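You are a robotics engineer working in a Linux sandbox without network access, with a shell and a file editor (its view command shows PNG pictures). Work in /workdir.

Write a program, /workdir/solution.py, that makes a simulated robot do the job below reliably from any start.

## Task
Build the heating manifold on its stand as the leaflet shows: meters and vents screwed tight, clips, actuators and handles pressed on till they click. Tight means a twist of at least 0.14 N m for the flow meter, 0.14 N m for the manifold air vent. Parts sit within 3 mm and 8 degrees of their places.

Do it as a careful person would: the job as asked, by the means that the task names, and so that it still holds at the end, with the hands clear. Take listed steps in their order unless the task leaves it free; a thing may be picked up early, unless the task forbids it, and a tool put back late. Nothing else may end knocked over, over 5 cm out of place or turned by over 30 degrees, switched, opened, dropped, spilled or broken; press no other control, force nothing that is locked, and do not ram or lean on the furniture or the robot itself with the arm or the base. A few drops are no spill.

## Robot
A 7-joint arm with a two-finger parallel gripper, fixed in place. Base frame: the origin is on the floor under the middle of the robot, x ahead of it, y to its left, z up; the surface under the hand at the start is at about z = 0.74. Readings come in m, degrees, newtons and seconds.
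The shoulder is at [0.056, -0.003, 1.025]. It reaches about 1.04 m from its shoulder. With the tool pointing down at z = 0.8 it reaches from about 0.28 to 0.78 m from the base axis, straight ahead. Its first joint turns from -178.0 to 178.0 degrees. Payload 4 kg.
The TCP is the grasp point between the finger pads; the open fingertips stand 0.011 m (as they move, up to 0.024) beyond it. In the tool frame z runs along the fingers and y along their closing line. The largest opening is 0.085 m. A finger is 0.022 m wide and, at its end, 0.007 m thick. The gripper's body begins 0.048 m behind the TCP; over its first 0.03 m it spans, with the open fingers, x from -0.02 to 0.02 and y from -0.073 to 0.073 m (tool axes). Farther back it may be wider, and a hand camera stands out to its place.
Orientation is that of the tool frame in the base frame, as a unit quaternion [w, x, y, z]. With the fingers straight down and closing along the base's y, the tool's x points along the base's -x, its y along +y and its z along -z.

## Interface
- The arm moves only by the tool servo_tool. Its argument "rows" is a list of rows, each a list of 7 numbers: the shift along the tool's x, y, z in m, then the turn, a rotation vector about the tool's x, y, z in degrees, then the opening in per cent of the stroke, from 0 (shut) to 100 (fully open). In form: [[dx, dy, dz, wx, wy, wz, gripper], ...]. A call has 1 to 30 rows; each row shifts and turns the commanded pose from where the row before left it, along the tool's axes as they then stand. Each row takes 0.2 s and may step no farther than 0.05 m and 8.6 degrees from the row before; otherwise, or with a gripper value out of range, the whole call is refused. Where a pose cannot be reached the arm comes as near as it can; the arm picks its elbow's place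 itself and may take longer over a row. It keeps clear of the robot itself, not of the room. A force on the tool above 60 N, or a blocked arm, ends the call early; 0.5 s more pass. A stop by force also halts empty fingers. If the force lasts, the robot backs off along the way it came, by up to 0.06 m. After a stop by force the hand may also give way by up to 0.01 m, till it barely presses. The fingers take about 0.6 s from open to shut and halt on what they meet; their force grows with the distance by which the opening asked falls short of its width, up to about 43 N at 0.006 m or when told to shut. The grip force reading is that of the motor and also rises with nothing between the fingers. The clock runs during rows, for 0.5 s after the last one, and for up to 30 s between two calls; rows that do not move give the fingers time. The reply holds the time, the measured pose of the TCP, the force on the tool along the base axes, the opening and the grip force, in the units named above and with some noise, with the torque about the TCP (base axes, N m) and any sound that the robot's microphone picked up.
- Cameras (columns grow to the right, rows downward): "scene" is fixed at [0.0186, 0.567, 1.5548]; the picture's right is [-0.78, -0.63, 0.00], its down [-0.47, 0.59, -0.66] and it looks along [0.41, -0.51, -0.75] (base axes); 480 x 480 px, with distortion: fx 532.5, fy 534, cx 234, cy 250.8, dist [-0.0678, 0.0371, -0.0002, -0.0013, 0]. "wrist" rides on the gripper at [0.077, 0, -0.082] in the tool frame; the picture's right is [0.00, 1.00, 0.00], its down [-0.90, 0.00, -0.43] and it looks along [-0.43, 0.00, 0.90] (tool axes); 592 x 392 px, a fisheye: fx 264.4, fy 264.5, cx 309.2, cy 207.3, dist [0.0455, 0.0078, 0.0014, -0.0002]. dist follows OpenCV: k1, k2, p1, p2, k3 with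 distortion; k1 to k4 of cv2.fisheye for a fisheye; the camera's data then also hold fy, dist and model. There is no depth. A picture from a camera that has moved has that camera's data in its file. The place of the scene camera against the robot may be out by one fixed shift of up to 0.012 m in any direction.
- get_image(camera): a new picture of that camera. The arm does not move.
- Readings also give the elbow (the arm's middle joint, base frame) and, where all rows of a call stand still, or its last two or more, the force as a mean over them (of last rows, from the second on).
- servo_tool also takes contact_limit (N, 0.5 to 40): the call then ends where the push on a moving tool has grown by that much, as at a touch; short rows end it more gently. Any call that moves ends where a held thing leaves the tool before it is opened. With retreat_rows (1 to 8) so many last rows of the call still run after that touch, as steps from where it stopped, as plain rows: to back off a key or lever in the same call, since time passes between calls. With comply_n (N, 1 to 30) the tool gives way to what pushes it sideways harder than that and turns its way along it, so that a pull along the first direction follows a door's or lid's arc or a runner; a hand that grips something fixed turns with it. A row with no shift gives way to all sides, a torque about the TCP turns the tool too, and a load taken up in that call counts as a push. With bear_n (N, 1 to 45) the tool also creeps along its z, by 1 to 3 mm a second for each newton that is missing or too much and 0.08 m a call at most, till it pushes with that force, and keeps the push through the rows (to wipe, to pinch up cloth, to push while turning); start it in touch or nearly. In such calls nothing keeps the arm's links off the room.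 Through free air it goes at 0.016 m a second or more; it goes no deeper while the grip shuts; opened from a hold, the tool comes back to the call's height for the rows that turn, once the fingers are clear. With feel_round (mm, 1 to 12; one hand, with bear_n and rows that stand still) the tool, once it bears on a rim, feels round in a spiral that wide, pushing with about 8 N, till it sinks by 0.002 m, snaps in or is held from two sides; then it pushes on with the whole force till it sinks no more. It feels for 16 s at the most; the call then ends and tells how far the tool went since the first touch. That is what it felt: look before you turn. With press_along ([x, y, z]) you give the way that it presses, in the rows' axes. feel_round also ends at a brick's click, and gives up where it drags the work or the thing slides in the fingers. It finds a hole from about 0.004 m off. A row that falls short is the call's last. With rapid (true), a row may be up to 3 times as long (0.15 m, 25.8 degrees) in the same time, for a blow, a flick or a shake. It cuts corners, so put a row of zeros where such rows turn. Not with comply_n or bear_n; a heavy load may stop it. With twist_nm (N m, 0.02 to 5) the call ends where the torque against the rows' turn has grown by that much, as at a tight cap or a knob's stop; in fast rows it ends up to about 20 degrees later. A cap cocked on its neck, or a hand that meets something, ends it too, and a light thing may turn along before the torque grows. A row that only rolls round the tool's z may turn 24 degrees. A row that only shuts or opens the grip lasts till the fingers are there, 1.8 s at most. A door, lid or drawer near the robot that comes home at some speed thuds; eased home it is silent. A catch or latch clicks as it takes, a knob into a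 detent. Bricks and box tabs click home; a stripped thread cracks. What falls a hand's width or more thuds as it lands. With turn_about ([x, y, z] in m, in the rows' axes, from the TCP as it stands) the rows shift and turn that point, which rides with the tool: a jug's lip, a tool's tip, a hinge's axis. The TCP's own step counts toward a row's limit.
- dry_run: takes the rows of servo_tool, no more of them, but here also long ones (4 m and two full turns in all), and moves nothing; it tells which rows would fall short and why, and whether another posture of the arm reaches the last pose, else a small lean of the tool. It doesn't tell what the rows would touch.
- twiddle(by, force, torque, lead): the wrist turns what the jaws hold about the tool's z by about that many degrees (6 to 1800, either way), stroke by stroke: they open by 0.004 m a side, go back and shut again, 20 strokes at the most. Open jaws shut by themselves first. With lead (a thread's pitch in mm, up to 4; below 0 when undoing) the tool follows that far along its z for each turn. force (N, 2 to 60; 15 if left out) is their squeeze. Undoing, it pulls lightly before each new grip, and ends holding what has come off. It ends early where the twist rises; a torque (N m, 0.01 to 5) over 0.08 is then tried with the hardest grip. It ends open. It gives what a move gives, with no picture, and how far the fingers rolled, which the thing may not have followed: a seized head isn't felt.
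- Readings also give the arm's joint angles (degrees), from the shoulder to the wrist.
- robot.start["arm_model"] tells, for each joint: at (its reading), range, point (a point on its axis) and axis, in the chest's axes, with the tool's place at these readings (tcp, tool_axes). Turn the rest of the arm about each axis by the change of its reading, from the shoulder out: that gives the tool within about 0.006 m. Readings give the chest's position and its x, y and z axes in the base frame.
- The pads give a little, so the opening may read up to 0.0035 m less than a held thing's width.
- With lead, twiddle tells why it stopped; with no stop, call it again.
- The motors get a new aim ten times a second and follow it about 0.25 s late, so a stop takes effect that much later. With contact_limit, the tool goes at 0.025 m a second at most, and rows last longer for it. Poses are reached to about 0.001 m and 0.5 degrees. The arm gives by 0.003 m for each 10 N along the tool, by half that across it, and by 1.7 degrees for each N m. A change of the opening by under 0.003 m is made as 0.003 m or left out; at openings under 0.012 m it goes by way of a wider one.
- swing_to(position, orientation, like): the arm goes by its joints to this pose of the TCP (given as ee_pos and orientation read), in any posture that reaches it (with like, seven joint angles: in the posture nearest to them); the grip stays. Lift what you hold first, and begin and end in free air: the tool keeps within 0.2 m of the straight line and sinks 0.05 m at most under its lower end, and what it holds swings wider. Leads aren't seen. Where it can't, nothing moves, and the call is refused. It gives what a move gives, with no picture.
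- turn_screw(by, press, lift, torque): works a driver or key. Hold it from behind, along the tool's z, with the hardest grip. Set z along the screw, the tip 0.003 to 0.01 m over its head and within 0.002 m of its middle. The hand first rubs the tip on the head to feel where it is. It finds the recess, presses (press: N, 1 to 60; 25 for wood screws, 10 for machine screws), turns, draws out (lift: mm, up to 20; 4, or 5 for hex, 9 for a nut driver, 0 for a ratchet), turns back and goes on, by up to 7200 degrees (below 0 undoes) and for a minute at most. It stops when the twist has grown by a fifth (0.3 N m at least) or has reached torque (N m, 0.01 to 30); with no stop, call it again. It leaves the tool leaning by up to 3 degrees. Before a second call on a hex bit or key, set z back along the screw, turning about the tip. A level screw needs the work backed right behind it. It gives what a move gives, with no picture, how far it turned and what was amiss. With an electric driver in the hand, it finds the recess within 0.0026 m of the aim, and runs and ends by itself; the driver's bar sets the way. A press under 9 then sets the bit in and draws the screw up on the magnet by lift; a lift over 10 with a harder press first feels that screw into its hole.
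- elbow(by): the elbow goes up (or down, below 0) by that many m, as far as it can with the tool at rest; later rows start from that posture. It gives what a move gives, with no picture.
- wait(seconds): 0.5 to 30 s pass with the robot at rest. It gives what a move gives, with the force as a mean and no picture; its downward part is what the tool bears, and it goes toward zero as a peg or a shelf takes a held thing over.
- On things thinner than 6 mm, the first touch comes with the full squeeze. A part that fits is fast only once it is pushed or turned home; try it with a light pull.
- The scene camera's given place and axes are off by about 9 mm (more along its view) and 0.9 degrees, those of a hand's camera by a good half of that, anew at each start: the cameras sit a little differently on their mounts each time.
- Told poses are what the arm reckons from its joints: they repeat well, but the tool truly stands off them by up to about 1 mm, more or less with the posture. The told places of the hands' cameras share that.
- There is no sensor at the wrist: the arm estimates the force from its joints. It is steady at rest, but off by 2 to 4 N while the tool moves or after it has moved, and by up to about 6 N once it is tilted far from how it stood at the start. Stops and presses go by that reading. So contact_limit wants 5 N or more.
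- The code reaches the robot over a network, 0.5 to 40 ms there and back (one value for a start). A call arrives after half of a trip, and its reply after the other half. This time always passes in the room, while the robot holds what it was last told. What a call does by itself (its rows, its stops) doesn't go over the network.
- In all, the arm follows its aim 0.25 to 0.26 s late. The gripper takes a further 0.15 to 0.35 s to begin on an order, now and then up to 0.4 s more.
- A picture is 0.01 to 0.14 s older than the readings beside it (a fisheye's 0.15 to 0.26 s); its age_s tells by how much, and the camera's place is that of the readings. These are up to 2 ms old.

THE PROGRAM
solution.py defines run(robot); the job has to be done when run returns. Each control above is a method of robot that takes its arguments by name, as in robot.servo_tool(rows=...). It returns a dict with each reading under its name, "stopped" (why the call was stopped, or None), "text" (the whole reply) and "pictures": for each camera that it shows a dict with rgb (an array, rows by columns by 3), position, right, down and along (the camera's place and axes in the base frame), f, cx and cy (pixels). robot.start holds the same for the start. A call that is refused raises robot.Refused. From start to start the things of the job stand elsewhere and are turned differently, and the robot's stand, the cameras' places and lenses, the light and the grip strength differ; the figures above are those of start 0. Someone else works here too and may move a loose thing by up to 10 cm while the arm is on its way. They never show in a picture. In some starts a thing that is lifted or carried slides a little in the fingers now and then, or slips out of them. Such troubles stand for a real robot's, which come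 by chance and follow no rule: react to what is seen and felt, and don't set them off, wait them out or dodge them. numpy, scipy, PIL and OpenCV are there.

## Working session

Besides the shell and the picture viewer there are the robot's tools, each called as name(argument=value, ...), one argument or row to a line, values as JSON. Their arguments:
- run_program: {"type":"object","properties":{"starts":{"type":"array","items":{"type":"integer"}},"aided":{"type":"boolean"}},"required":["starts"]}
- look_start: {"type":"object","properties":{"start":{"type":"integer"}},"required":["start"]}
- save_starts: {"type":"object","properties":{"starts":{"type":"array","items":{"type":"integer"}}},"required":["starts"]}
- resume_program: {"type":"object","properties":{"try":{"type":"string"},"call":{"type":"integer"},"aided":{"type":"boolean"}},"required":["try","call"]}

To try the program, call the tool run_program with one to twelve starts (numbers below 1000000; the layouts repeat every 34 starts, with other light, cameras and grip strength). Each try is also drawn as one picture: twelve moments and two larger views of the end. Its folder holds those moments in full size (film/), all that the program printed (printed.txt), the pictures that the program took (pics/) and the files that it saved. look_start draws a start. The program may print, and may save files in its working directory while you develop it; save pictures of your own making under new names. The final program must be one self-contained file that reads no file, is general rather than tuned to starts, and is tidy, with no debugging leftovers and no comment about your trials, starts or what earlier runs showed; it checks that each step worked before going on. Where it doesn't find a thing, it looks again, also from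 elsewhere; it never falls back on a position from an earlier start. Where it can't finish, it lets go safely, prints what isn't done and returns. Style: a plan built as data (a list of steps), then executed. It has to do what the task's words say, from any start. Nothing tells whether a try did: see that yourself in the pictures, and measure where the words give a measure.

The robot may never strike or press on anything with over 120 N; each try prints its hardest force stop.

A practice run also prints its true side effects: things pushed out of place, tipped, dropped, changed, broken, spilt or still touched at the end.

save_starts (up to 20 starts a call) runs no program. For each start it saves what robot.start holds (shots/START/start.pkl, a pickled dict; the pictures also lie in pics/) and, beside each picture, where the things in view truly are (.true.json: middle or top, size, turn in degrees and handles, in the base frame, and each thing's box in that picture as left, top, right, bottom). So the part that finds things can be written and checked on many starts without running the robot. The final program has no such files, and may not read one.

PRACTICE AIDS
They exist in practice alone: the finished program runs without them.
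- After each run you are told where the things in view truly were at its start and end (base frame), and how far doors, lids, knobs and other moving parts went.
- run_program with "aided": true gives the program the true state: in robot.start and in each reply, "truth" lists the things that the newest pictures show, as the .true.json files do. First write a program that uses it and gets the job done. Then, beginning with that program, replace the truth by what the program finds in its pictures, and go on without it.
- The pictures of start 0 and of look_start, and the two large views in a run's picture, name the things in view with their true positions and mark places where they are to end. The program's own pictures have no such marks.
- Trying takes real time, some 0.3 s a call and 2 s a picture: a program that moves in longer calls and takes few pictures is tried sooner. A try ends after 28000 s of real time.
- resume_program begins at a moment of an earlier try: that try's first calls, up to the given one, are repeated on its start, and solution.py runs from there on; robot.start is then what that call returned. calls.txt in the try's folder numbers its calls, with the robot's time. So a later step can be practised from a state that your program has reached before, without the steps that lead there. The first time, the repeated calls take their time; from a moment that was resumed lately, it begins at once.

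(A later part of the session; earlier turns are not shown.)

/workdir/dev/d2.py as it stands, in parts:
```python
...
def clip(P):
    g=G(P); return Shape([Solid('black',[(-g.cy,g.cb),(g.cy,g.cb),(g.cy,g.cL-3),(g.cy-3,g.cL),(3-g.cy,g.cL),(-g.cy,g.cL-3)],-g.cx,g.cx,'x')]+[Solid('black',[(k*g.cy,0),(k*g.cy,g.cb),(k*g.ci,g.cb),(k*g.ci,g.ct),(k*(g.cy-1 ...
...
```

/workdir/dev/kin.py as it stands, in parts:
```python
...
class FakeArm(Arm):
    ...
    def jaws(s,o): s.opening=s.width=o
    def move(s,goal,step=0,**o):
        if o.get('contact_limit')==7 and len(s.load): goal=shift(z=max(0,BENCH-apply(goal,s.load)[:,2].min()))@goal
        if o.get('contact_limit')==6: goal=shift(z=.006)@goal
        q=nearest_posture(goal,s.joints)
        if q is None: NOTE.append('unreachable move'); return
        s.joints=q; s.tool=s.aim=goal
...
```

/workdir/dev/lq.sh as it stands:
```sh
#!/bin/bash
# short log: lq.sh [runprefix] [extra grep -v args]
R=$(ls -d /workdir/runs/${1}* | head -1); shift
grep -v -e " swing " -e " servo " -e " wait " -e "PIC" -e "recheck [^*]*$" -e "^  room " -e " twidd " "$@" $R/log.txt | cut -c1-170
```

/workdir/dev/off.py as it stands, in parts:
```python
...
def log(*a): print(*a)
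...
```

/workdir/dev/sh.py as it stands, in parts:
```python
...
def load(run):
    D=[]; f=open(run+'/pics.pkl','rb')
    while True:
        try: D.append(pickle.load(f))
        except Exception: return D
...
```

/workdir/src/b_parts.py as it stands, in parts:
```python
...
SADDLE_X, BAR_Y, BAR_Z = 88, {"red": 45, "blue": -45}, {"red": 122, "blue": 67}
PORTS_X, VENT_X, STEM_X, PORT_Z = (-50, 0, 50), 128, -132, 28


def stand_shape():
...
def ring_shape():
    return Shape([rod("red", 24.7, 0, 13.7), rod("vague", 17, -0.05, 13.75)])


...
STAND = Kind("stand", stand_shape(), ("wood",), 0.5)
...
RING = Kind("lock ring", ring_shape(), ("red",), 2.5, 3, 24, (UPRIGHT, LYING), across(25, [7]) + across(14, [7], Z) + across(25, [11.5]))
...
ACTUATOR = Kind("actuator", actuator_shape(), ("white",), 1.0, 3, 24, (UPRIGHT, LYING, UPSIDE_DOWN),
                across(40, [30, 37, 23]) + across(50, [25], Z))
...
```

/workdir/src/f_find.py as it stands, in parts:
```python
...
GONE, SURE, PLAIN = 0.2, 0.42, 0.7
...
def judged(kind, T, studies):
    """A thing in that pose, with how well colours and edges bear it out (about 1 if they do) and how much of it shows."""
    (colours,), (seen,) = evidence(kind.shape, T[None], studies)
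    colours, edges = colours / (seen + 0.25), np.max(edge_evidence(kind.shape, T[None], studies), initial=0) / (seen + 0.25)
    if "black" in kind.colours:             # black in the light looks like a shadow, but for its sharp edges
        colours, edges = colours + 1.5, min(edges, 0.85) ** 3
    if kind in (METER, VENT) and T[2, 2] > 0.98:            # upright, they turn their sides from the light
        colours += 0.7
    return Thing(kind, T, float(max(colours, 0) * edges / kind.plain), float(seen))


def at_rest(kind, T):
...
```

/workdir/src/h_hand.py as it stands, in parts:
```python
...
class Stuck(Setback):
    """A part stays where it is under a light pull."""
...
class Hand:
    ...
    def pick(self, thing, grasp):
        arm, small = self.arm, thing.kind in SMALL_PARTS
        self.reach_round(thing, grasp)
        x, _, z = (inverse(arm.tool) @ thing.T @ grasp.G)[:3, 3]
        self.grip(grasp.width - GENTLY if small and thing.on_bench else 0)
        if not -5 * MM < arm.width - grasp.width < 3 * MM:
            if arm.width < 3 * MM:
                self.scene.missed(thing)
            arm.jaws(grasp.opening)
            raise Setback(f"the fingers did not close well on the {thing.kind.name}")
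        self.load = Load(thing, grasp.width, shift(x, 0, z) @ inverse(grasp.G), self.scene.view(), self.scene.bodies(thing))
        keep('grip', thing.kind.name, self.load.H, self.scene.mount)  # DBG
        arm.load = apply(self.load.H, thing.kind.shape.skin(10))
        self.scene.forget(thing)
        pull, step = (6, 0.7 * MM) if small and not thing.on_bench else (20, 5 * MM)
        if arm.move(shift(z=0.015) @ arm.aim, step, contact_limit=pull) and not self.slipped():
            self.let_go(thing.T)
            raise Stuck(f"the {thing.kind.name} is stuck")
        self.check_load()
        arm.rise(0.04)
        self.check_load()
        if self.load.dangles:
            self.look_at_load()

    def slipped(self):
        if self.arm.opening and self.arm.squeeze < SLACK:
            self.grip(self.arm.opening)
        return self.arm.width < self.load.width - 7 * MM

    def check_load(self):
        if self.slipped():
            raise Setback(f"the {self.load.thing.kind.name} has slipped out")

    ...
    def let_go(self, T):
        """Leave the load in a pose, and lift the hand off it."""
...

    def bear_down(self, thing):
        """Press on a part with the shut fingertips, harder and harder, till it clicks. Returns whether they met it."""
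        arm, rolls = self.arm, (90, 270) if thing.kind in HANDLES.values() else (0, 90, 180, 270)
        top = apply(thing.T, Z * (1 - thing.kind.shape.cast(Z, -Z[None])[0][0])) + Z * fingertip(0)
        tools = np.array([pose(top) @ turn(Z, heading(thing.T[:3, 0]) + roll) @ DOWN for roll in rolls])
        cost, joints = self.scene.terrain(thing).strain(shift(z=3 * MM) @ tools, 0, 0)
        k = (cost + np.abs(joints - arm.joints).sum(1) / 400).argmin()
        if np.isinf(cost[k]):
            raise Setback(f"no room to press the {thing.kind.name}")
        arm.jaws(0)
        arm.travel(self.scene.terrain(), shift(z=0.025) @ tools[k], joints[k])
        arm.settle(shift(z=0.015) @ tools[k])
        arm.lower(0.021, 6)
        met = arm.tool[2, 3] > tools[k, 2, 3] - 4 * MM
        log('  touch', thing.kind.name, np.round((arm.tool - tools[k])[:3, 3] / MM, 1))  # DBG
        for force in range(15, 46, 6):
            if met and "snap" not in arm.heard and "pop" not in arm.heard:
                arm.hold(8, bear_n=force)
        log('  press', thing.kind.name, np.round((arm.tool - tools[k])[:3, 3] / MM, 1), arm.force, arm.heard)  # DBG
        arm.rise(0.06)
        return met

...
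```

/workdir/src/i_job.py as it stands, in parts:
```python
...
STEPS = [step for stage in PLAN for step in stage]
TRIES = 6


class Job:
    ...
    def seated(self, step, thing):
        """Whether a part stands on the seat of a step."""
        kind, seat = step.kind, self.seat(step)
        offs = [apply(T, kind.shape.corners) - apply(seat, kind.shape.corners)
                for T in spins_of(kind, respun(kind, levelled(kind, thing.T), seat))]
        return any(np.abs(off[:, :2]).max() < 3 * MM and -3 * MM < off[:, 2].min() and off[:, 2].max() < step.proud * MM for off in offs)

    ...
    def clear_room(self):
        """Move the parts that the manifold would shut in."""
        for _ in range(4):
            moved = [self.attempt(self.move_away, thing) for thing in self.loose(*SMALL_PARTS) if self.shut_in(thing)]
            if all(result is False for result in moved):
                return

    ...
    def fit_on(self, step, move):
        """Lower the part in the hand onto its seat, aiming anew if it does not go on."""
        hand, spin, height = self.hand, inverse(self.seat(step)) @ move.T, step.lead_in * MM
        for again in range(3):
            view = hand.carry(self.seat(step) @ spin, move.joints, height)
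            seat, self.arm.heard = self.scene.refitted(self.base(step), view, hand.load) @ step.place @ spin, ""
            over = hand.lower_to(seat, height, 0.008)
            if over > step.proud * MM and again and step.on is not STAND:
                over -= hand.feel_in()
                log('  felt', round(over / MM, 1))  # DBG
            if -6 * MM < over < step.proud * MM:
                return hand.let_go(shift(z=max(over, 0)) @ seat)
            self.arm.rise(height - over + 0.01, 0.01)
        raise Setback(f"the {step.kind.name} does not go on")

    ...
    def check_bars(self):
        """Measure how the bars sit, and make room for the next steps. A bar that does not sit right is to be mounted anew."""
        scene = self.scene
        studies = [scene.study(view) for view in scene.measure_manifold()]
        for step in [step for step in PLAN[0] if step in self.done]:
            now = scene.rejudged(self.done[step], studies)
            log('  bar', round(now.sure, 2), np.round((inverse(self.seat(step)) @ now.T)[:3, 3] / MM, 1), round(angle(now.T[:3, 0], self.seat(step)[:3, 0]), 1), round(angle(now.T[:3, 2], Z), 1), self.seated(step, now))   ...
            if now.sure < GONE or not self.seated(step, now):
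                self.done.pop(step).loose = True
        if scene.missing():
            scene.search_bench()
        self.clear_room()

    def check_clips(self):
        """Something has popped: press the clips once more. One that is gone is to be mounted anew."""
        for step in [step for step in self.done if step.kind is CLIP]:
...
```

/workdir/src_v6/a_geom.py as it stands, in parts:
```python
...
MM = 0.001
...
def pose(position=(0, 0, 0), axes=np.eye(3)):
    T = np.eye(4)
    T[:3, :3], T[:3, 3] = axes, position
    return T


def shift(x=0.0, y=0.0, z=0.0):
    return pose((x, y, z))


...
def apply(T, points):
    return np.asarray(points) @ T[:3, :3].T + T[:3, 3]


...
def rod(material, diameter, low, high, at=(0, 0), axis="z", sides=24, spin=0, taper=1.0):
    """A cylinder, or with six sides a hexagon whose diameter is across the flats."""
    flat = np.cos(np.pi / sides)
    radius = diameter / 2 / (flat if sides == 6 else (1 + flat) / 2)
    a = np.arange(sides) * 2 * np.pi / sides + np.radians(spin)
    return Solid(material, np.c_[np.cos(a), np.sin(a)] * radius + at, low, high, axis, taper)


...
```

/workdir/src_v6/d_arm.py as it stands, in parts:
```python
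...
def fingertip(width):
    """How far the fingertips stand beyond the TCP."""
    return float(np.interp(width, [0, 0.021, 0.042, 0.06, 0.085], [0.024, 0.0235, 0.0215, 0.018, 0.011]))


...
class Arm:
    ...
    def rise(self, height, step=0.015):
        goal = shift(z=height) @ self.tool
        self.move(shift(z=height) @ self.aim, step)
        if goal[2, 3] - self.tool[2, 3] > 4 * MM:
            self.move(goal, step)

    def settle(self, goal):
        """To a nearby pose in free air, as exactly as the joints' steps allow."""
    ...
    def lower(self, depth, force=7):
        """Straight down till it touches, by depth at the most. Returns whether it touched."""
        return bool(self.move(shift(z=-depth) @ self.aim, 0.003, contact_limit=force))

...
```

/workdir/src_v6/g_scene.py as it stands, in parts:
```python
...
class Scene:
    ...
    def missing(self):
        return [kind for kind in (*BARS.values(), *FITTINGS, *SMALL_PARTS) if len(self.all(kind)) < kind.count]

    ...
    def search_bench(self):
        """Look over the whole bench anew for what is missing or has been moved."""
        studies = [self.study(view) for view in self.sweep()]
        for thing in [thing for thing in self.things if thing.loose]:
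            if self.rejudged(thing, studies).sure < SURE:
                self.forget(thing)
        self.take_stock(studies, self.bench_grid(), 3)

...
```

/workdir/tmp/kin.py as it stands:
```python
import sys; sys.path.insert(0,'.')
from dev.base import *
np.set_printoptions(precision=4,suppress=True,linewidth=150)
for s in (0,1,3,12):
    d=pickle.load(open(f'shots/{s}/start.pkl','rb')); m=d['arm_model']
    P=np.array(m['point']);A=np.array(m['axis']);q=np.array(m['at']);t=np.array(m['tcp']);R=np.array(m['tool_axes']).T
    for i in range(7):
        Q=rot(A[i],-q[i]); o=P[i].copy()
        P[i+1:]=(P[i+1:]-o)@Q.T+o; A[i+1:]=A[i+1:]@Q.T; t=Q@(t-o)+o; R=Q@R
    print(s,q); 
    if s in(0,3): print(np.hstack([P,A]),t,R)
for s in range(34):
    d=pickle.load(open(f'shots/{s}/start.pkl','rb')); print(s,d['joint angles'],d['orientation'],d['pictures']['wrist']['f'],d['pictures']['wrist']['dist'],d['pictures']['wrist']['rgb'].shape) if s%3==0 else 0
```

```bash
cd /workdir; cat dev/t29.py; cat dev/t30.py; cat > tmp/q1.py <<'E'
import pickle, numpy as np
d=[]
for f in ('a1','a2'):
    d+=pickle.load(open(f'tmp/{f}.pkl','rb'))
print(len(d))
t=np.array([(x[0],x[1],x[2],x[3],x[4]) for x in d],float)
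for name,f in dict(old=lambda c,e:np.maximum(c,0)*e, n1=lambda c,e:np.maximum(np.maximum(c,0)*e,np.maximum(c+1,0)*np.minimum(e,.85)**2), n2=lambda c,e:np.maximum(c+1,0)*np.minimum(e,.85)**2,n3=lambda c,e:np.maximum(c+.7,0)*e, n4=lambda c,e:np.maximum(c+1.2,0)*np.minimum(e,.85)**2*(e>0)).items():
    s=f(t[:,2],t[:,3])
    T=t[:,0]>0
    print(name,'true low',np.round(np.sort(s[T])[:14],2),'n',T.sum(),'| false high',np.round(np.sort(s[~T])[::-1][:8],2),(~T).sum())
E
./py tmp/q1.py
```

```text
"""colour and edge scores of true and false poses of a kind"""
from dev.off import *
L.keep=L.log=lambda *a:None
name=sys.argv[1]; kind=kind_of(name); OUT=[]; rng=np.random.default_rng(0)
def raw(T,S):
    (c,),(seen,)=evidence(kind.shape,T[None],S); e=np.max(edge_evidence(kind.shape,T[None],S),initial=0)
    return c/(seen+.25),e/(seen+.25),seen
for r in sorted(sum((glob.glob('/workdir/runs/%s*'%p) for p in sys.argv[3:]),[])):
    D=load(r); K=[]; f=open(r+'/keep.pkl','rb')
    while True:
        try: K.append(pickle.load(f))
        except Exception: break
    rec=None; n=0
    for k in K:
        if k[1]=='scene': rec=k
        if rec and k[1]=='recheck' and k[2]==name and k[6] and n<8:
            c=apply(k[3],kind.shape.centre); tr=[t for t in D[k[0]]['truth'] or [] if name.split()[-1] in t['name'] and np.linalg.norm(c-t['centre'])<0.006]
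            if not tr: continue
            n+=1; sc=job_at(rec).scene; sc.things=[t for t in sc.things if not(t.kind is kind and t.loose)]; B=sc.bodies()
            sets=[D[k[0]-1:k[0]+1]]+([[D[k[0]+1]]] if k[0]+1<len(D) and 'reach_round' in D[k[0]+1]['tag'] else [])
            for ds in sets:
                S=[Study(View(d['pic'],d['p'],d['w'],k[7]),B+[(kind.shape,k[3])],sc.stand.T).expecting(B) for d in ds]
                T=refined(kind,k[3],S,B).T; OUT.append((1,len(ds),*raw(T,S),r[-7:],k[0]))
                B2=B+[(kind.shape,k[3])]; S=[s.expecting(B2) for s in S]
                for _ in range(2):
                    p=c+apply(turn(Z,rng.uniform(0,360)),X*rng.uniform(0.06,0.12))*(1,1,0)
                    T=pose(p-c)@k[3] if len(ds)==1 else search(kind,np.r_[p[:2],BENCH],S,Terrain([t.body for t in sc.things if t.kind in(STAND,*FITTINGS)]))
                    th=refined(kind,T,S,B2)
                    if min(np.linalg.norm(th.centre-t['centre']) for d in ds for t in d['truth'])>0.03: OUT.append((0,len(ds),*raw(th.T,S),r[-7:],k[0]))
pickle.dump(OUT,open('/workdir/tmp/%s.pkl'%sys.argv[2],'wb'))
import pickle,sys,numpy as np,cv2
O=sum((pickle.load(open('/workdir/tmp/%s.pkl'%n,'rb')) for n in sys.argv[1:]),[])
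im=np.full((520,1240,3),255,np.uint8)
for t,n,c,e,seen,*_ in O:
    if seen>0.3*n: cv2.circle(im,(int(20+(n-1)*620+(np.clip(c,-1.5,3)+1.5)*130),int(500-np.clip(e,0,1.6)*300)),3,(0,150,0) if t else (0,0,255),-1)
for n in (0,1):
    for c in (-1,0,1,2): x=int(20+n*620+(c+1.5)*130); cv2.line(im,(x,0),(x,500),(200,200,200)); cv2.putText(im,str(c),(x,515),0,0.5,(0,0,0))
for e in (0,0.25,0.5,0.75,1,1.25): y=int(500-e*300); cv2.line(im,(0,y),(1240,y),(200,200,200)); cv2.putText(im,str(e),(0,y),0,0.5,(0,0,0))
cv2.imwrite('/workdir/tmp/m.png',im); print(len(O))
747
old true low [0.   0.   0.   0.01 0.02 0.06 0.07 0.08 0.11 0.11 0.16 0.18 0.18 0.18] n 259 | false high [0.18 0.11 0.09 0.07 0.03 0.03 0.02 0.  ] 488
n1 true low [0.   0.22 0.23 0.29 0.3  0.31 0.32 0.37 0.37 0.37 0.4  0.41 0.41 0.44] n 259 | false high [0.31 0.29 0.27 0.25 0.24 0.21 0.21 0.2 ] 488
n2 true low [0.   0.22 0.23 0.27 0.29 0.3  0.31 0.32 0.37 0.37 0.4  0.41 0.41 0.44] n 259 | false high [0.31 0.29 0.27 0.25 0.24 0.21 0.21 0.2 ] 488
n3 true low [0.   0.22 0.25 0.39 0.39 0.44 0.45 0.49 0.54 0.55 0.55 0.58 0.6  0.61] n 259 | false high [0.42 0.4  0.38 0.31 0.28 0.27 0.23 0.21] 488
n4 true low [0.   0.25 0.3  0.3  0.35 0.36 0.38 0.4  0.42 0.43 0.46 0.46 0.47 0.51] n 259 | false high [0.43 0.41 0.39 0.38 0.31 0.26 0.26 0.25] 488
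```

```bash
cd /workdir; cat > tmp/q1.py <<'E'
import pickle, numpy as np
d=[]
for f in ('a1','a2'):
    d+=pickle.load(open(f'tmp/{f}.pkl','rb'))
t=np.array([(x[0],x[1],x[2],x[3],x[4]) for x in d],float)
T=t[:,0]>0
c,e=t[:,2],t[:,3]
s=np.maximum(c+.7,0)*e
for i in np.argsort(np.where(T,s,9))[:14]: print('T',np.round(t[i],2),d[i][5:])
for i in np.argsort(np.where(~T,-s,9))[:14]: print('F',np.round(t[i],2),d[i][5:])
ramp=lambda x,a,b:np.clip((x-a)/(b-a),0,1)
for name,s in dict(a=np.maximum(c+.8*ramp(e,.25,.55),0)*e,b=np.maximum(c+.9*ramp(e,.25,.6),0)*e, c=np.maximum(c+1.0*ramp(e,.2,.7),0)*e).items():
    print(name,'true low',np.round(np.sort(s[T])[:14],2),'n',T.sum(),'| false high',np.round(np.sort(s[~T])[::-1][:8],2),(~T).sum())
E
./py tmp/q1.py
```

```text
T [ 1.    1.   -2.03  0.    0.95] ('start54', 200)
T [ 1.    1.   -0.32  0.59  0.94] ('start45', 213)
T [ 1.    1.   -0.34  0.68  0.97] ('start99', 232)
T [1.   1.   0.01 0.54 0.99] ('start99', 251)
T [1.   1.   0.04 0.53 0.98] ('start99', 254)
T [1.   1.   0.12 0.53 0.94] ('start61', 248)
T [1.   1.   0.48 0.38 0.92] ('start45', 216)
T [1.   1.   0.12 0.6  0.97] ('start44', 224)
T [1.   1.   0.18 0.61 0.98] ('_start4', 225)
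T [1.   1.   0.35 0.53 0.95] ('start45', 192)
T [1.   2.   0.12 0.68 1.95] ('start99', 228)
T [1.   1.   0.17 0.66 0.93] ('start70', 196)
T [1.   1.   0.5  0.5  0.96] ('start99', 235)
T [1.   1.   0.32 0.59 0.96] ('start99', 240)
F [0.   2.   0.5  0.35 0.78] ('start48', 198)
F [0.   2.   0.28 0.41 0.23] ('start44', 212)
F [ 0.    2.   -0.03  0.57  0.3 ] ('start83', 285)
F [0.   2.   0.28 0.32 0.35] ('start48', 189)
F [ 0.    2.   -0.14  0.5   0.01] ('start61', 251)
F [ 0.    2.   -0.21  0.56  0.32] ('start45', 192)
F [ 0.    2.   -0.05  0.36  0.03] ('start47', 179)
F [ 0.    2.   -0.05  0.33  0.07] ('start68', 219)
F [ 0.    2.   -0.36  0.56  0.03] ('start61', 251)
F [0.   2.   0.07 0.23 0.16] ('start83', 306)
F [0.   2.   0.43 0.15 0.22] ('_start6', 225)
F [ 0.    2.   -0.05  0.25  1.26] ('start58', 196)
F [ 0.    2.   -0.01  0.18  1.47] ('start62', 186)
F [ 0.    2.   -0.04  0.18  1.79] ('start52', 232)
a true low [0.   0.28 0.32 0.32 0.42 0.43 0.47 0.48 0.55 0.57 0.58 0.6  0.62 0.64] n 259 | false high [0.44 0.33 0.29 0.27 0.25 0.24 0.2  0.18] 488
b true low [0.   0.31 0.32 0.38 0.4  0.42 0.45 0.48 0.56 0.57 0.6  0.64 0.66 0.68] n 259 | false high [0.45 0.32 0.31 0.3  0.28 0.27 0.25 0.24] 488
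c true low [0.   0.26 0.32 0.37 0.38 0.42 0.43 0.49 0.52 0.55 0.55 0.61 0.62 0.66] n 259 | false high [0.44 0.4  0.4  0.32 0.28 0.28 0.28 0.22] 488
```

```bash
cd /workdir; cp -r src src_v7; cat > tmp/e.py <<'E'
from dev.ed import *
sub('f_find','''        colours += 0.7
''','''        colours += 0.7
    if kind is ACTUATOR:                    # white in the shade looks like the bench
        colours += 0.8 * ramp(seen, 0.6, 0.95) * ramp(edges, 0.15, 0.5)
''')
E
./py -m tmp.e; grep -n "def ramp" -A3 src/a_geom.py; dev/lq.sh 042_start101 | grep -n -i -B3 -A25 "lock ring 11\|felt" | sed -n 1,120p
```

```text
67:def ramp(x, low, high):
68-    return np.clip((x - low) / (high - low), 0, 1)
69-
70-
183-  inhand lock ring 99 0.24 SLID 0.37 [-0.6  0.  -0.5] 0.6
184-  refit flow bar 0.34 [ 1.1 -0.4 -0. ] -0.25
185-  set lock ring True [ 0.  -0.3 29.7] [-0.6 -0.5 -0.2] 
186:  felt 21.9
187-  inhand lock ring 99 0.4 SLID 0.48 [-0.1 -0.   0.3] 1.5
188-  refit flow bar 0.06 [-1.7  0.5 -0. ] -0.08
189-SETBACK the hand does not get to its place 
190-  inhand lock ring 99 0.45
191-  inhand lock ring 99 0.55
192-  set lock ring True [0.5 0.5 0.5] [-0.7 -0.3  0.3] 
193-SETBACK the hand does not get to its place 
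194-  recheck lock ring * 1.26 1.98 [-0.   0.8 -0.1]
195-MOVE lock ring True cost 1.9 lean 0 0 w 25 [251. 450. 747.] 0 [473. 403. 902.]
196-  hover lock ring 1.06 1.04 [-0.   0.1 -0. ] 0.0
197:  inhand lock ring 119 0.62
198-  refit flow bar 0.05 [0.3 0.9 0. ] 0.08
199-  set lock ring False [ 0.   0.6 -6.4] [-1.   0.6  0.6] 
200:  inhand lock ring 119 0.62
201-  refit flow bar 0.07 [0.9 1.7 0. ] -0.04
202-  set lock ring False [ 0.2 -0.2 -6.3] [-1.2 -0.1 -0.4] 
203:  inhand lock ring 119 0.62
204-  refit flow bar 0.06 [0.8 1.2 0. ] -0.03
205-  set lock ring False [ 0.   0.1 -6.6] [ 0.1 -0.1  1.9] 
206-SETBACK the lock ring does not go on 
207:  inhand lock ring 119 0.67
208:  inhand lock ring 119 0.6
209-  set lock ring True [ 0.3  0.2 -0.1] [ 0.2 -0.4 -0.5] 
210-SETBACK the hand does not get to its place 
211-  recheck lock ring * 1.4 1.98 [ 0.4  0.1 -0.1]
212-  recheck lock ring * 1.3 1.94 [-0.2  0.2 -0. ]
213-PUSH lock ring [279. 478. 747.] [-14. -14.  -0.] 0
214-  recheck lock ring * 1.32 1.95 [-1.2 -0.1 -0. ]
215-  recheck lock ring * 1.39 1.99 [0.2 0.1 0. ]
216-MOVE lock ring True cost 3.2 lean 0 0 w 25 [264. 465. 747.] 0 [473. 403. 902.]
217-  hover lock ring 0.88 1.06 [-0.1 -0.2  0. ] 0.0
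218-  grip lock ring 0.48 0.6 -0.4
219-  inhand lock ring 106 0.62
220-  refit flow bar 0.05 [-0.2 -2.3  0. ] -0.01
221-  set lock ring False [-0.3 -0.1 -6.6] [ 0.7 -0.2  0.8] 
222-  inhand lock ring 106 0.62
223-  refit flow bar 0.05 [-0.6 -1.6  0. ] 0.03
224-  set lock ring False [ 0.4 -0.  -6.7] [1.3 0.6 1.7] 
225-  inhand lock ring 106 0.62
226-  refit flow bar 0.05 [-0.6  0.2 -0. ] 0.01
227-  set lock ring False [ 0.3  0.1 -6.9] [0.1 0.8 0.8] 
228-SETBACK the lock ring does not go on 
229-  inhand lock ring 106 0.68
230-  inhand lock ring 106 0.57
231-  set lock ring True [ 0.5  0.7 -0.4] [ 0.1 -0.9  0.6] 
232-  touch saddle clip [-0.3 -0.1  0. ]
233-  press saddle clip [-0.2  0.1 -0.2] [-10.  -10.9  45.9] 
--
236-MOVE lock ring True cost 3.2 lean 0 0 w 25 [279. 478. 747.] 0 [473. 403. 902.]
237-  hover lock ring 1.19 1.05 [ 0.2 -0.2 -0. ] 0.0
238-  grip lock ring 0.45 0.6 -0.4
239:  inhand lock ring 118 0.48
240-  refit flow bar 0.07 [-0.6  1.3 -0. ] -0.03
241-  set lock ring False [ 0.3  0.1 -6.8] [ 0.7 -0.2  0.1] 
242:  inhand lock ring 118 0.49
243-  refit flow bar 0.08 [-0.7  1.2 -0. ] -0.07
244-  set lock ring False [-0.   0.5 -7.1] [-1.2  0.   0.3] 
245:  inhand lock ring 118 0.5
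246-  refit flow bar 0.08 [-0.8  1.2 -0. ] -0.05
247-  set lock ring False [-0.1 -0.2 -7.2] [-0.4 -0.6 -0.8] 
248-SETBACK the lock ring does not go on 
249:  inhand lock ring 118 0.59
250:  inhand lock ring 118 0.53
251-  set lock ring True [-0.2  0.6 -0.1] [-0.9 -0.1  0.7] 
252-SETBACK the hand does not get to its place 
253-  recheck lock ring * 1.3 1.98 [-0.4  0.6 -0.1]
254-  recheck lock ring * 1.43 1.98 [ 0.3  0.1 -0. ]
255-PUSH lock ring [279. 478. 747.] [ -5. -19.  -0.] 0
256-  recheck lock ring * 1.31 1.99 [-3.4  2.  -0. ]
257-  recheck lock ring * 1.28 1.98 [0. 0. 0.]
258-MOVE lock ring True cost 3.6 lean 0 0 w 25 [270. 462. 747.] 0 [473. 403. 902.]
259-  hover lock ring 0.92 1.05 [ 0.1  0.5 -0. ] 0.0
260-  inhand lock ring 91 0.4
261-  refit flow bar 0.18 [ 0.9 -0.3 -0. ] -0.02
262-  set lock ring False [-0.1  0.3 -7. ] [-0.6  0.9 -0.6] 
263-  inhand lock ring 91 0.39
264-  refit flow bar 0.2 [ 1.  -0.5 -0. ] -0.01
265-  set lock ring False [-0.1  0.1 -7.3] [-0.4 -0.1  0.3] 
266-  inhand lock ring 91 0.42
267-  refit flow bar 0.19 [ 0.9 -0.2 -0. ] -0.02
268-  set lock ring False [ 0.2 -0.4 -7.2] [0.  0.4 0.1] 
269-SETBACK the lock ring does not go on 
270-  inhand lock ring 91 0.62
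271-  inhand lock ring 91 0.63
272-  set lock ring True [ 0.4  0.6 -0.2] [-0.9 -0.1 -0.9] 
273-SETBACK the hand does not get to its place 
274-  recheck lock ring * 1.32 1.98 [-0.4  0.9 -0.1]
275-MOVE lock ring True cost 3.4 lean 0 0 w 25 [279. 479. 747.] 0 [473. 403. 902.]
--
431-  recheck lock ring * 1.23 1.95 [ 0.  -0.2 -0. ]
432-ASIDE lock ring [322. 469. 747.] [279. 478. 740.]
433-  hover lock ring 1.15 1.06 [ 0.2 -0.2  0. ] 0.0
434:  inhand lock ring 117 0.44
435-  set lock ring True [-0.2  0.3 -0.1] [-0.1  0.1 -1.3] heard: snap
436-  recheck saddle clip * 1.75 1.63 [0.2 0.2 0. ]
437-MOVE saddle clip False NONE
438-  recheck lock ring * 1.21 1.96 [-0.8  0.4 -0.1]
439-PUSH lock ring [278. 478. 747.] [  5. -19.  -0.] 0
440-  recheck lock ring * 1.4 1.97 [ 3.6  2.8 -0. ]
441-  recheck saddle clip * 2.1 1.63 [0. 0. 0.]
442-MOVE saddle clip False NONE
443-  recheck lock ring * 1.42 1.98 [ 0.2 -0.  -0. ]
444-PUSH lock ring [287. 462. 747.] [19.  5. -0.] 17
445-  recheck lock ring * 1.18 1.95 [-4.   1.3 -0. ]
446-  recheck saddle clip * 1.72 1.63 [-0.2  0.2  0. ]
447-MOVE saddle clip False NONE
448-  recheck lock ring * 1.28 1.96 [ 0.2 -0.1 -0. ]
449-PUSH lock ring [302. 468. 747.] [ 5. 19. -0.] 17
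450-  recheck lock ring * 1.28 1.99 [ 0.4 -4.9 -0. ]
451-SETBACK no saddle clip can be brought to its place 
452-  recheck saddle clip * 2.0 1.63 [-0.1  0.3  0. ]
453-MOVE saddle clip False NONE
454-  recheck lock ring * 1.41 1.98 [ 0.2 -0.3  0. ]
455-PUSH lock ring [307. 484. 747.] [ -5. -19.  -0.] 0
456-  recheck lock ring * 1.3 1.98 [ 3.3  0.  -0. ]
457-  recheck saddle clip * 2.03 1.63 [ 0.2  0.2 -0. ]
```

```bash
cd /workdir; dev/lq.sh 042_start101 | sed -n 172,190p; for r in runs/03[89]* runs/04[02]*; do grep -h "set lock ring\|felt" $r/log.txt 2>/dev/null | grep -v "\[ *-\?[0-9.]* *-\?[0-9.]* *-\?0\.[0-9] *\]" | sed 's/.*set lock ring/R/' | cut -c1-60 | tr '\n' ';' | cut -c1-420; echo " $r"; done | head -50
```

```text
  refit flow bar 0.34 [-0.2 -0.4  0. ] -0.31
  set flow meter True [0.  0.4 5.3] [-0.4 -1.6 -0.6] 
  hover flow meter 0.97 0.87 [ 0.1  0.4 -0. ] 0.0
  screw flow meter 0 the twist at the wrist rose to the torque asked for -5.3 
DONE flow meter 10 resume 1000 wall 1514 cpu 107
  recheck lock ring * 1.4 1.99 [ 0.5 -0.1 -0. ]
MOVE lock ring True cost 2.1 lean 0 0 w 25 [192. 437. 747.] 0 [473. 403. 902.]
  hover lock ring 0.92 1.08 [-0.2 -0.1 -0. ] 0.0
  inhand lock ring 99 0.51
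  refit flow bar 0.37 [ 1.1 -0.1 -0. ] -0.26
  set lock ring True [-0.1 -0.1 29.1] [-0.1  0.7 -0.7] 
  inhand lock ring 99 0.24 SLID 0.37 [-0.6  0.  -0.5] 0.6
  refit flow bar 0.34 [ 1.1 -0.4 -0. ] -0.25
  set lock ring True [ 0.  -0.3 29.7] [-0.6 -0.5 -0.2] 
  felt 21.9
  inhand lock ring 99 0.4 SLID 0.48 [-0.1 -0.   0.3] 1.5
  refit flow bar 0.06 [-1.7  0.5 -0. ] -0.08
SETBACK the hand does not get to its place 
  inhand lock ring 99 0.45
 runs/038_start15
 runs/038_start16
 runs/038_start21
 runs/038_start30
 runs/038_start32
  felt 1.4;
 runs/038_start4
 runs/038_start6
R True [ 0.1 -1.   0. ] [-2.   0.6  1.7] ;R True [ 0.3  0.2 37.3] [-1.2  1.1  2. ] ;
 runs/038_start7
 runs/038_start8
  felt 3.5;
 runs/039_start37
R True [0.6 0.5 0. ] [-1.4  0.9  1.2] ;
 runs/039_start42
R True [ 0.   0.2 -0. ] [ 1.2 -1.1  1.8] ;
 runs/039_start44
R True [ 0.3 -0.3 -0. ] [ 1.6 -1.8 -1.5] ;R True [-0.  -0.  36.9] [ 0.3 -2.6 -2.3] ;R True [ 0.6  0.1 36. ] [ 1.6 -1.9 -2.3] ;  felt -1.0;
 runs/039_start45
R True [-0.2  0.  37.2] [-0.7 -2.8  1.5] ;  felt 0.6;
 runs/039_start46
R True [ 0.5  0.5 -0. ] [1.  1.2 1.5] ;
 runs/039_start47
 runs/039_start48
R True [ 0.3 -0.2 37.4] [ 0.2 -0.1  2.3] ;R True [ 0.4  0.3 36.9] [ 2.8 -1.   1.8] ;  felt 0.0;R True [ 0.3 -0.4  0. ] [ 2.4 -0.7  1.5] ;
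 runs/039_start51
R True [-0.  -0.1  0. ] [0.3 1.  1.3] ;R True [ 0.1 -0.4 36.8] [ 0.6  1.5 -1.3] ;  felt 0.7;
 runs/039_start52
 runs/040_start53
 runs/040_start54
 runs/040_start56
  felt -1.3;R True [ 0.  -0.1 36.5] [-1.2  0.7 -1.5] ;  felt -0.5;
 runs/040_start57
  felt 1.5;
 runs/040_start58
R True [0.4 1.5 0. ] [-2.   0.6  1.2] ;
 runs/040_start59
R True [ 0.4 -0.  -0. ] [-2.2 -0.2  1.3] heard: snapheard: t;
 runs/040_start60
R True [ 0.9  0.1 -1.1] [ 0.4 -1.2  0. ] ;
 runs/040_start61
  felt 6.2;
 runs/040_start62
  felt 21.9;R False [ 0.   0.1 -6.6] [ 0.1 -0.1  1.9] ;R False [ 0.4 -0.  -6.7] [1.3 0.6 1.7] ;R False [ 0.3  0.5 -6.6] [-1.  -0.4  0. ] ;
 runs/042_start101
R True [ 0.1  0.2 -0. ] [-0.1  0.7  1.1] ;
 runs/042_start68
 runs/042_start69
R True [ 0.5  0.2 -1.4] [-1.4 -1.   1. ] ;
 runs/042_start70
```

```bash
cd /workdir; for r in runs/03[289]* runs/04[02]*; do dev/lq.sh $(basename $r) 2>/dev/null | grep  "inhand lock ring.*SLID\|set lock ring\|felt\|DONE lock" | awk '/SLID/{printf "(S) "} /set lock/{match($0,/\[[^]]*\]/); s=substr($0,RSTART+1,RLENGTH-2); n=split(s,a," "); printf "%s ",a[3]} /felt/{printf "f%s ",$2} /DONE/{printf "| "}' | cut -c1-170; echo " $(basename $r)"; done | grep -v "^$" | paste - - | head -70
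```

```text
0.4 0.3 | -0. 0.1 | 0.5 | 	 032_start0
0.1 0.4 | 0.2 | 0.3 | 	 032_start1
0.2 0.5 | 0.4 | 0.3 | 	 032_start2
0.3 f4.9 	 032_start4
f4.5 0.2 | -0.2 0.4 | -0.4 0.5 | 	 032_start5
(S) 3.4 	 032_start6
-0. 	 032_start7
 032_start8	0.5 | 0.1 | 37.8 37. f0.3 | 
 032_start9	 038_start15
0.3 | -0.6 | -0.2 0.5 | 	 038_start16
0.1 | 0.3 | 0.5 | 	 038_start21
0. | 0.1 -0. | 0.2 | 	 038_start30
0.2 | 0.2 | -0.5 0.2 | 	 038_start32
0. | (S) 0.5 | 0.2 | f1.4 	 038_start4
0.2 0.3 | 0.5 | 0.3 | 	 038_start6
0. 37.3 0.1 | 0.4 | -0.1 | 	 038_start7
-0.3 	 038_start8
f3.5 0.1 | (S) 1. 0.3 | 0.1 | 	 039_start37
0. 0.3 | 0.2 | 37.4 -0.3 | 	 039_start42
0.3 0. 36.6 -0. | -0. | 0.3 | 	 039_start44
-0. 36.9 -1.2 | 0.6 | 36. 35.9 f-1.0 | 	 039_start45
0.2 37.2 37.7 f0.6 | 0.1 | 0.2 | 	 039_start46
-0. 0.4 | 0.7 | 0.2 | 	 039_start47
0.6 | -0.8 | 0.1 | 	 039_start48
0.3 | 37.4 36.9 f0.0 | 0.2 0. | 	 039_start51
0. -0. | 37.8 (S) 36.8 f0.7 | 0.1 | 	 039_start52
-0.2 | 0.2 | 0.1 | 	 040_start53
-0. 0.2 | -0.2 | 0.1 | 	 040_start54
0.2 | 0.6 | -0.2 | 	 040_start56
f-1.3 36.5 36.6 f-0.5 | 0.3 | 0.2 | 	 040_start57
0.2 | -0.5 0.2 | -0. | f1.5 	 040_start58
0. | 0.2 | 0.3 | 	 040_start59
-0. 	 040_start60
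-1.1 -0.2 | -0.5 0. | -0.1 | 	 040_start61
f6.2 0.2 | 0.2 | 0.5 | 	 040_start62
29.1 (S) 29.7 f21.9 (S) 0.5 -6.4 -6.3 -6.6 -0.1 -6.6 -6.7 -6.9 -0.4 -6.8 -7.1 -7.2 -0.1 -7. -7.3 -7.2 -0.2 -6.7 -7.6 -7.1 -0.3 -7. -6.7 -6.8 -0.2 -6.6 -6.8 -7.1 -0.3 -6.7	 042_start101
-0.2 0.2 | -0. | 0.3 | 	 042_start68
-0.1 0.4 | 0.1 | 0.5 | 	 042_start69
-0.2 (S) -1.4 0.4 | 0.4 | 0.2 | 	 042_start70
0.2 | 0.3 0.4 | 0.3 0.4 | 	 042_start73
0.2 | 0.2 | 0.6 | 	 042_start77
0.3 | 0.2 | 0.3 0. | 	 042_start83
0. 0.1 | -0.9 | 0.3 | 	 042_start97
0.1 0.3 | -0.3 0.2 | 0.2 0.1 | 	 042_start99
```

```bash
cd /workdir; cat > tmp/e.py <<'E'
from dev.ed import *
sub('h_hand','''        pull, step = (6, 0.7 * MM) if small and not thing.on_bench else (20, 5 * MM)
        if arm.move(shift(z=0.015) @ arm.aim, step, contact_limit=pull) and not self.slipped():
            self.let_go(thing.T)
            raise Stuck(f"the {thing.kind.name} is stuck")
        self.check_load()
        arm.rise(0.04)
''','''        self.draw_up(0.015, *((6, 0.7 * MM) if small and not thing.on_bench else (20, 5 * MM)))
        arm.rise(0.04)
''')
sub('h_hand','''    def slipped(self):
''','''    def draw_up(self, height, pull, step):
        """Lift the load, but leave it where it is if that takes more than a pull."""
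        thing, T = self.load.thing, self.arm.tool @ self.load.H
        if self.arm.move(shift(z=height) @ self.arm.aim, step, contact_limit=pull) and not self.slipped():
            self.let_go(T)
            raise Stuck(f"the {thing.kind.name} is stuck")
        self.check_load()

    def slipped(self):
''')
sub('h_hand','''    def bear_down(self, thing):
''','''    def slide_down(self, T):
        """Let go of a ring that is cocked on its tube and push it to a pose with the fingertips. Returns whether it is there."""
        arm, gap = self.arm, 18 * MM
        self.let_go(T)
        goal = pose(apply(T, Z * (RING_HEIGHT * MM + fingertip(gap))), arm.tool[:3, :3])
        arm.settle(shift(z=0.05) @ goal)
        arm.jaws(gap)
        there = arm.lower(0.056) and abs(arm.tool[2, 3] - goal[2, 3]) < 3 * MM
        log('  slid', there, np.round((arm.tool - goal)[:3, 3] / MM, 1))  # DBG
        arm.rise(0.06, 0.012)
        return there

    def bear_down(self, thing):
''')
sub('b_parts','''rod("red", 24.7, 0, 13.7), rod("vague", 17, -0.05, 13.75)''','''rod("red", 24.7, 0, RING_HEIGHT), rod("vague", 17, -0.05, RING_HEIGHT + 0.05)''')
sub('b_parts','''PORTS_X, VENT_X, STEM_X, PORT_Z = (-50, 0, 50), 128, -132, 28
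''','''PORTS_X, VENT_X, STEM_X, PORT_Z = (-50, 0, 50), 128, -132, 28
RING_HEIGHT = 13.7
''')
sub('i_job','''            if over > step.proud * MM and again and step.on is not STAND:
''','''            if step.kind is RING and step.proud * MM < over < ON_TUBE:
                if hand.slide_down(seat):
                    return
                break
            if over > step.proud * MM and again and step.on is not STAND:
''')
sub('i_job','''            self.arm.rise(height - over + 0.01, 0.01)
''','''            hand.draw_up(height - over + 0.01, 20 if step.on is STAND else 12, 3 * MM)
''')
sub('i_job','''TRIES = 6
''','''TRIES = 6
ON_TUBE = 33 * MM                       # a ring that stops lower than this over its seat is round the meter's tube
''')
E
./py -m tmp.e; cat dev/real.py; cat dev/kin.py | head -120; cat dev/off.py
```

```text
"""kinematic dry run on the real layouts: real.py n..."""
from dev.kin import *
def scene_rec(n):
    for p in ('037','036','035','034','032'):
        if glob.glob('/workdir/runs/%s_start%d'%(p,n)):
            K=[]; f=open('/workdir/runs/%s_start%d/keep.pkl'%(p,n),'rb')
            while True:
                k=pickle.load(f)
                if k[1]=='scene': return k
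def real(n):
    rec=scene_rec(n); job=job_at(rec); job.scene.arm=job.arm=FakeArm(); job.hand=Hand(job.arm,job.scene)
    job.done={STEPS[i]:job.scene.things[j] for i,j in rec[4].items()}; return job
if __name__=='__main__':
    for n in map(int,sys.argv[1:]):
        job=real(n); STAT.clear(); NOTE.clear(); t=time.time(); miss=[k.name for k in job.scene.missing()]
        try: job.build()
        except Setback as e: NOTE.append('GAVE UP '+str(e))
        c=collections.Counter(n.split('[')[0] for n in NOTE)
        print(n,miss,'done',len(job.done),'moves',len(STAT['moves']),'deg',int(sum(STAT['deg'])),'%ds'%(time.time()-t),dict(c),flush=True)
"""kinematic dry run of the whole job on random layouts: kin.py seed0 seed1"""
from dev.off import *
import dev.lib as L, collections
STAT=collections.defaultdict(list); NOTE=[]
L.log=lambda *a: NOTE.append(' '.join(map(str,a))) if a[0] in('SETBACK','ASIDE','PUSH') else STAT['moves'].append(1) if a[0]=='MOVE' else None
L.print=lambda *a:None; L.resumed=lambda j:False
class FakeArm(Arm):
    def __init__(s):
        s.heard='';s.popped=False;s.load=NO_LOAD; s.joints=np.array([0,12,0,85,0,83,0.]); s.tool=s.aim=s.bound_for=tool_and_forearm(s.joints[None])[0][0]; s.width=s.opening=0; s.force=0; s.squeeze=20; s.robot=type('R',(),dict(n=0,twiddle=None))
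    def hold(s,n=2,**o):
        if 'bear_n' in o: s.heard='snap'
    def order(s,c,**k): return dict(stopped='torque asked')
    def jaws(s,o): s.opening=s.width=o
    def move(s,goal,step=0,**o):
        if o.get('contact_limit')==7 and len(s.load): goal=shift(z=max(0,BENCH-apply(goal,s.load)[:,2].min()))@goal
        if o.get('contact_limit')==6: goal=shift(z=.006)@goal
        q=nearest_posture(goal,s.joints)
        if q is None: NOTE.append('unreachable move'); return
        s.joints=q; s.tool=s.aim=goal
    def swing(s,goal,q,splits=2):
        STAT['deg'].append(abs(q-s.joints).max())
        if len(s.load): STAT['high'].append(goal[2,3]-BENCH)
        s.joints=q; s.tool=s.aim=goal
def pick(s,thing,grasp):
    s.reach_round(thing,grasp); s.arm.width=grasp.width; s.load=type('Ld',(),dict(thing=thing,width=grasp.width,H=inverse(grasp.G),follow=lambda s,v:None))()
    s.arm.load=apply(s.load.H,thing.kind.shape.skin(10)); s.scene.forget(thing); s.arm.rise(0.055)
lt=Hand.lower_to
Hand.pick=pick; Hand.lower_to=lambda s,T,h,b: lt(s,T,h,0)
Scene.view=lambda s:type('V',(),dict(tool=s.arm.tool,eye=(s.arm.tool@CAMERA)[:3,3])); Scene.study=lambda s,v:None; Scene.rejudged=lambda s,t,st,a=0:t; Scene.take_stock=lambda *a:None; Scene.survey=lambda s:None
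Scene.refitted=lambda s,b,v,l:b.T; Scene.measure_manifold=lambda s:[]; Scene.search_bench=lambda s:None
def sf(s,kind,place,seats): raise Setback('lost')
Scene.search_for=sf
STANDS=[v[0] if v[0][:3,1]@(v[0][:3,3]-SHOULDER)>0 else v[0]@turn(Z,180) for v in pickle.load(open('/workdir/tmp/stands.pkl','rb')).values()]
FIX=[(HOLDERS[0],(-260,71)),(HOLDERS[1],(-374,-59)),(CRADLE,(190,-190)),(CRADLE,(-190,-190))]
def layout(seed,gap=4):
    rng=np.random.default_rng(seed); S=STANDS[seed%len(STANDS)]
    job=Job.__new__(Job); job.arm=FakeArm(); job.scene=sc=Scene(job.arm); job.hand=Hand(job.arm,sc); job.done={}; sc.unknown=[]
    sc.stand=Thing(STAND,S,loose=False); sc.things=[sc.stand,Thing(LEAFLET_ROOM,S@at(10,205),loose=False)]+[Thing(k,S@at(*p)) for k,p in FIX]
    sc.things+=[Thing(BARS['red'],S@at(-190,-190,46.5)),Thing(BARS['blue'],S@at(190,-190,46.5))]
    if np.linalg.norm((sc.things[-1].centre-SHOULDER)[:2])<0.3: sc.things[-1].T=S@at(250,0,40)@turn(Z,90)
    for k in SMALL_PARTS:
        for _ in range(k.count):
            te=sc.terrain()
            while True:
                p=apply(S,(rng.uniform(-.53,.53),rng.uniform(-.26,.15),0)); r=np.linalg.norm((p-SHOULDER)[:2])
                T=k.resting(k.rests[0] if k in(RING,METER,VENT) else LYING,p,rng.uniform(0,360))
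                if 0.3<r<0.9 and te.under(apply(T,k.shape.skin(4)),gap).max()<BENCH+1e-4: break
            sc.things.append(Thing(k,T))
    return job
if __name__=='__main__':
    for seed in range(int(sys.argv[1]),int(sys.argv[2])):
        job=layout(seed); STAT.clear(); NOTE.clear(); t=time.time()
        try: job.build()
        except Setback as e: NOTE.append('GAVE UP '+str(e))
        c=collections.Counter(n.split('[')[0] for n in NOTE)
        print(seed,'done',len(job.done),'moves',len(STAT['moves']),'deg',int(sum(STAT['deg'])),'high',np.round(np.percentile(STAT['high'],[50,90,100]),2),'%ds'%(time.time()-t),dict(c),flush=True)
import sys; sys.path.insert(0,'/workdir')
from dev.lib import *
from dev.sh import load
import dev.lib as L
def log(*a): print(*a)
L.log=log
def rundir(p): return sorted(glob.glob('/workdir/runs/'+p+'*'))[0]
def offline(p,n=None):
    r=rundir(p); D=load(r)[:n]; m,F=pickle.load(open(r+'/found.pkl','rb'))
    sc=Scene(None); sc.mount=m; sc.stand=Thing(STAND,F[0][2],loose=False); sc.things=[sc.stand,Thing(LEAFLET_ROOM,sc.stand.T@at(10,180),loose=False)]
    return sc,[View(d['pic'],d['p'],d['w'],m) for d in D],F
def kept(p):
    K=[]; f=open(rundir(p)+'/keep.pkl','rb')
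    while True:
        try: K.append(pickle.load(f))
        except Exception: return K
KINDS=[STAND,LEAFLET_ROOM,*BARS.values(),*FITTINGS,*SMALL_PARTS]
def kind_of(name,radius=None): return min([k for k in KINDS if k.name==name],key=lambda k:abs(k.shape.radius-(radius or 0)))
def job_at(rec):
    job=Job.__new__(Job); job.scene=sc=Scene(None); sc.unknown=[]; sc.mount=rec[3]
    sc.things=[Thing(kind_of(n,r),T,loose=l) for n,r,T,l in rec[2]]; sc.stand=sc.things[0]; sc.unknown=[(BEYOND_BENCH,sc.stand.T)]; return job
if __name__=='__main__':
    sc,V,F=offline(sys.argv[1],21); sc.find_stand=lambda:V; sc.sweep=lambda:[]; sc.look_at=lambda *a:[]
    ts=sc.take_stock; sc.take_stock=lambda s,g,r: ts(s,g,1)
    t=time.time(); sc.survey(); print(time.time()-t)
    t=time.time(); te=sc.terrain(); print('terrain',time.time()-t)
    for m in (2,4,8,14,24,44,60): t=time.time(); te.under(np.zeros((1,3)),m); print(m,round(time.time()-t,3),end=' ')
```

```bash
cd /workdir; cat > tmp/e.py <<'E'
from dev.ed import *
sub('h_hand','arm, gap = self.arm, 18 * MM','arm, gap = self.arm, 19 * MM')
sub('i_job','''            if now.sure < GONE or not self.seated(step, now):
                self.done.pop(step).loose = True
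        if scene.missing():
''','''            if now.sure < GONE or not self.seated(step, now):
                self.unseated(step)
        if scene.missing() and not self.spoilt:
''')
sub('i_job','''            scene.search_bench()
        self.clear_room()

''','''            scene.search_bench()
        if not self.spoilt:
            self.clear_room()

''')
E
sed -n '/def check_bars/,/def attempt/p' src/i_job.py; cat dev/slips.py | head -40; ls dev
```

```text
    def check_bars(self):
        """Measure how the bars sit, and make room for the next steps. A bar that does not sit right is to be mounted anew."""
        scene = self.scene
        studies = [scene.study(view) for view in scene.measure_manifold()]
        for step in [step for step in PLAN[0] if step in self.done]:
            now = scene.rejudged(self.done[step], studies)
            log('  bar', round(now.sure, 2), np.round((inverse(self.seat(step)) @ now.T)[:3, 3] / MM, 1), round(angle(now.T[:3, 0], self.seat(step)[:3, 0]), 1), round(angle(now.T[:3, 2], Z), 1), self.seated(step, now))  # DBG
            if now.sure < GONE or not self.seated(step, now):
                self.done.pop(step).loose = True
        if scene.missing():
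            scene.search_bench()
        self.clear_room()

    def check_clips(self):
        """Something has popped: press the clips once more. One that is gone is to be mounted anew."""
        for step in [step for step in self.done if step.kind is CLIP]:
            self.arm.heard = ""
            if not self.hand.bear_down(self.done[step]):
                self.scene.forget(self.done.pop(step))
        self.arm.popped = False

    def attempt(self, action, *arguments):
import sys,glob,re,collections
C=collections.Counter()
for r in sorted(sum([glob.glob('/workdir/runs/'+p+'*') for p in sys.argv[1:]],[])):
    try: Ls=open(r+'/log.txt').read().split('\n')
    except Exception: continue
    cur=None;n=0;out=[];t0=0;t=0;pos=''
    for l in Ls:
        m=re.match(r'\d+ \w+ (\S+) ([\d.]+) \[([^\]]*)\]',l)
        if m:
            t=float(m[2]); pos=m[3]
            if 'move<pick' in m[1] or 'rise<pick' in m[1] and t-t0>6: t0=t
        m=re.match(r'(MOVE|ASIDE) (\w+ ?[a-z]*) (True|False)?',l)
        if m: cur=m[2].strip(); last=m[3]; n+=1; C[cur]+=1
        if l.startswith('SETBACK') and ('slipped' in l or 'left the tool' in l): out.append('%s%s#%d +%.0fs z%d'%(cur,'*'*(last=='True'),n,t-t0,float(pos.split()[2])))
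    if n: print(r.split('/')[-1],n,out)
print(C)
arm0.py
ba.py
base.py
d1.py
d2.py
d3.py
data.py
dims.py
e1.py
e2.py
e3.py
e4.py
e40.py
e41.py
e5.py
e50.py
e6.py
e7.py
ed.py
ends.py
ex.py
fin.sh
hv.py
ih.py
ih2.py
ih3.py
ih4.py
kin.py
lg.sh
lib.py
lq.sh
mem.py
mk.sh
mon.sh
motion.py
off.py
p1.py
p2.py
p3.py
proxy.py
real.py
s1.py
s2.py
s3.py
s4.py
seat.py
sh.py
slip2.py
slips.py
sv.py
t1.py
t10.py
t11.py
t12.py
t13.py
t14.py
t15.py
t16.py
t17.py
t18.py
t19.py
t2.py
t20.py
t21.py
t22.py
t23.py
t24.py
t25.py
t26.py
t27.py
t28.py
t29.py
t3.py
t30.py
t4.py
t5.py
t6.py
t7.py
t8.py
t9.py
tools.py
top.py
tp.py
tr.py
x0.py
x1.py
x2.py
```

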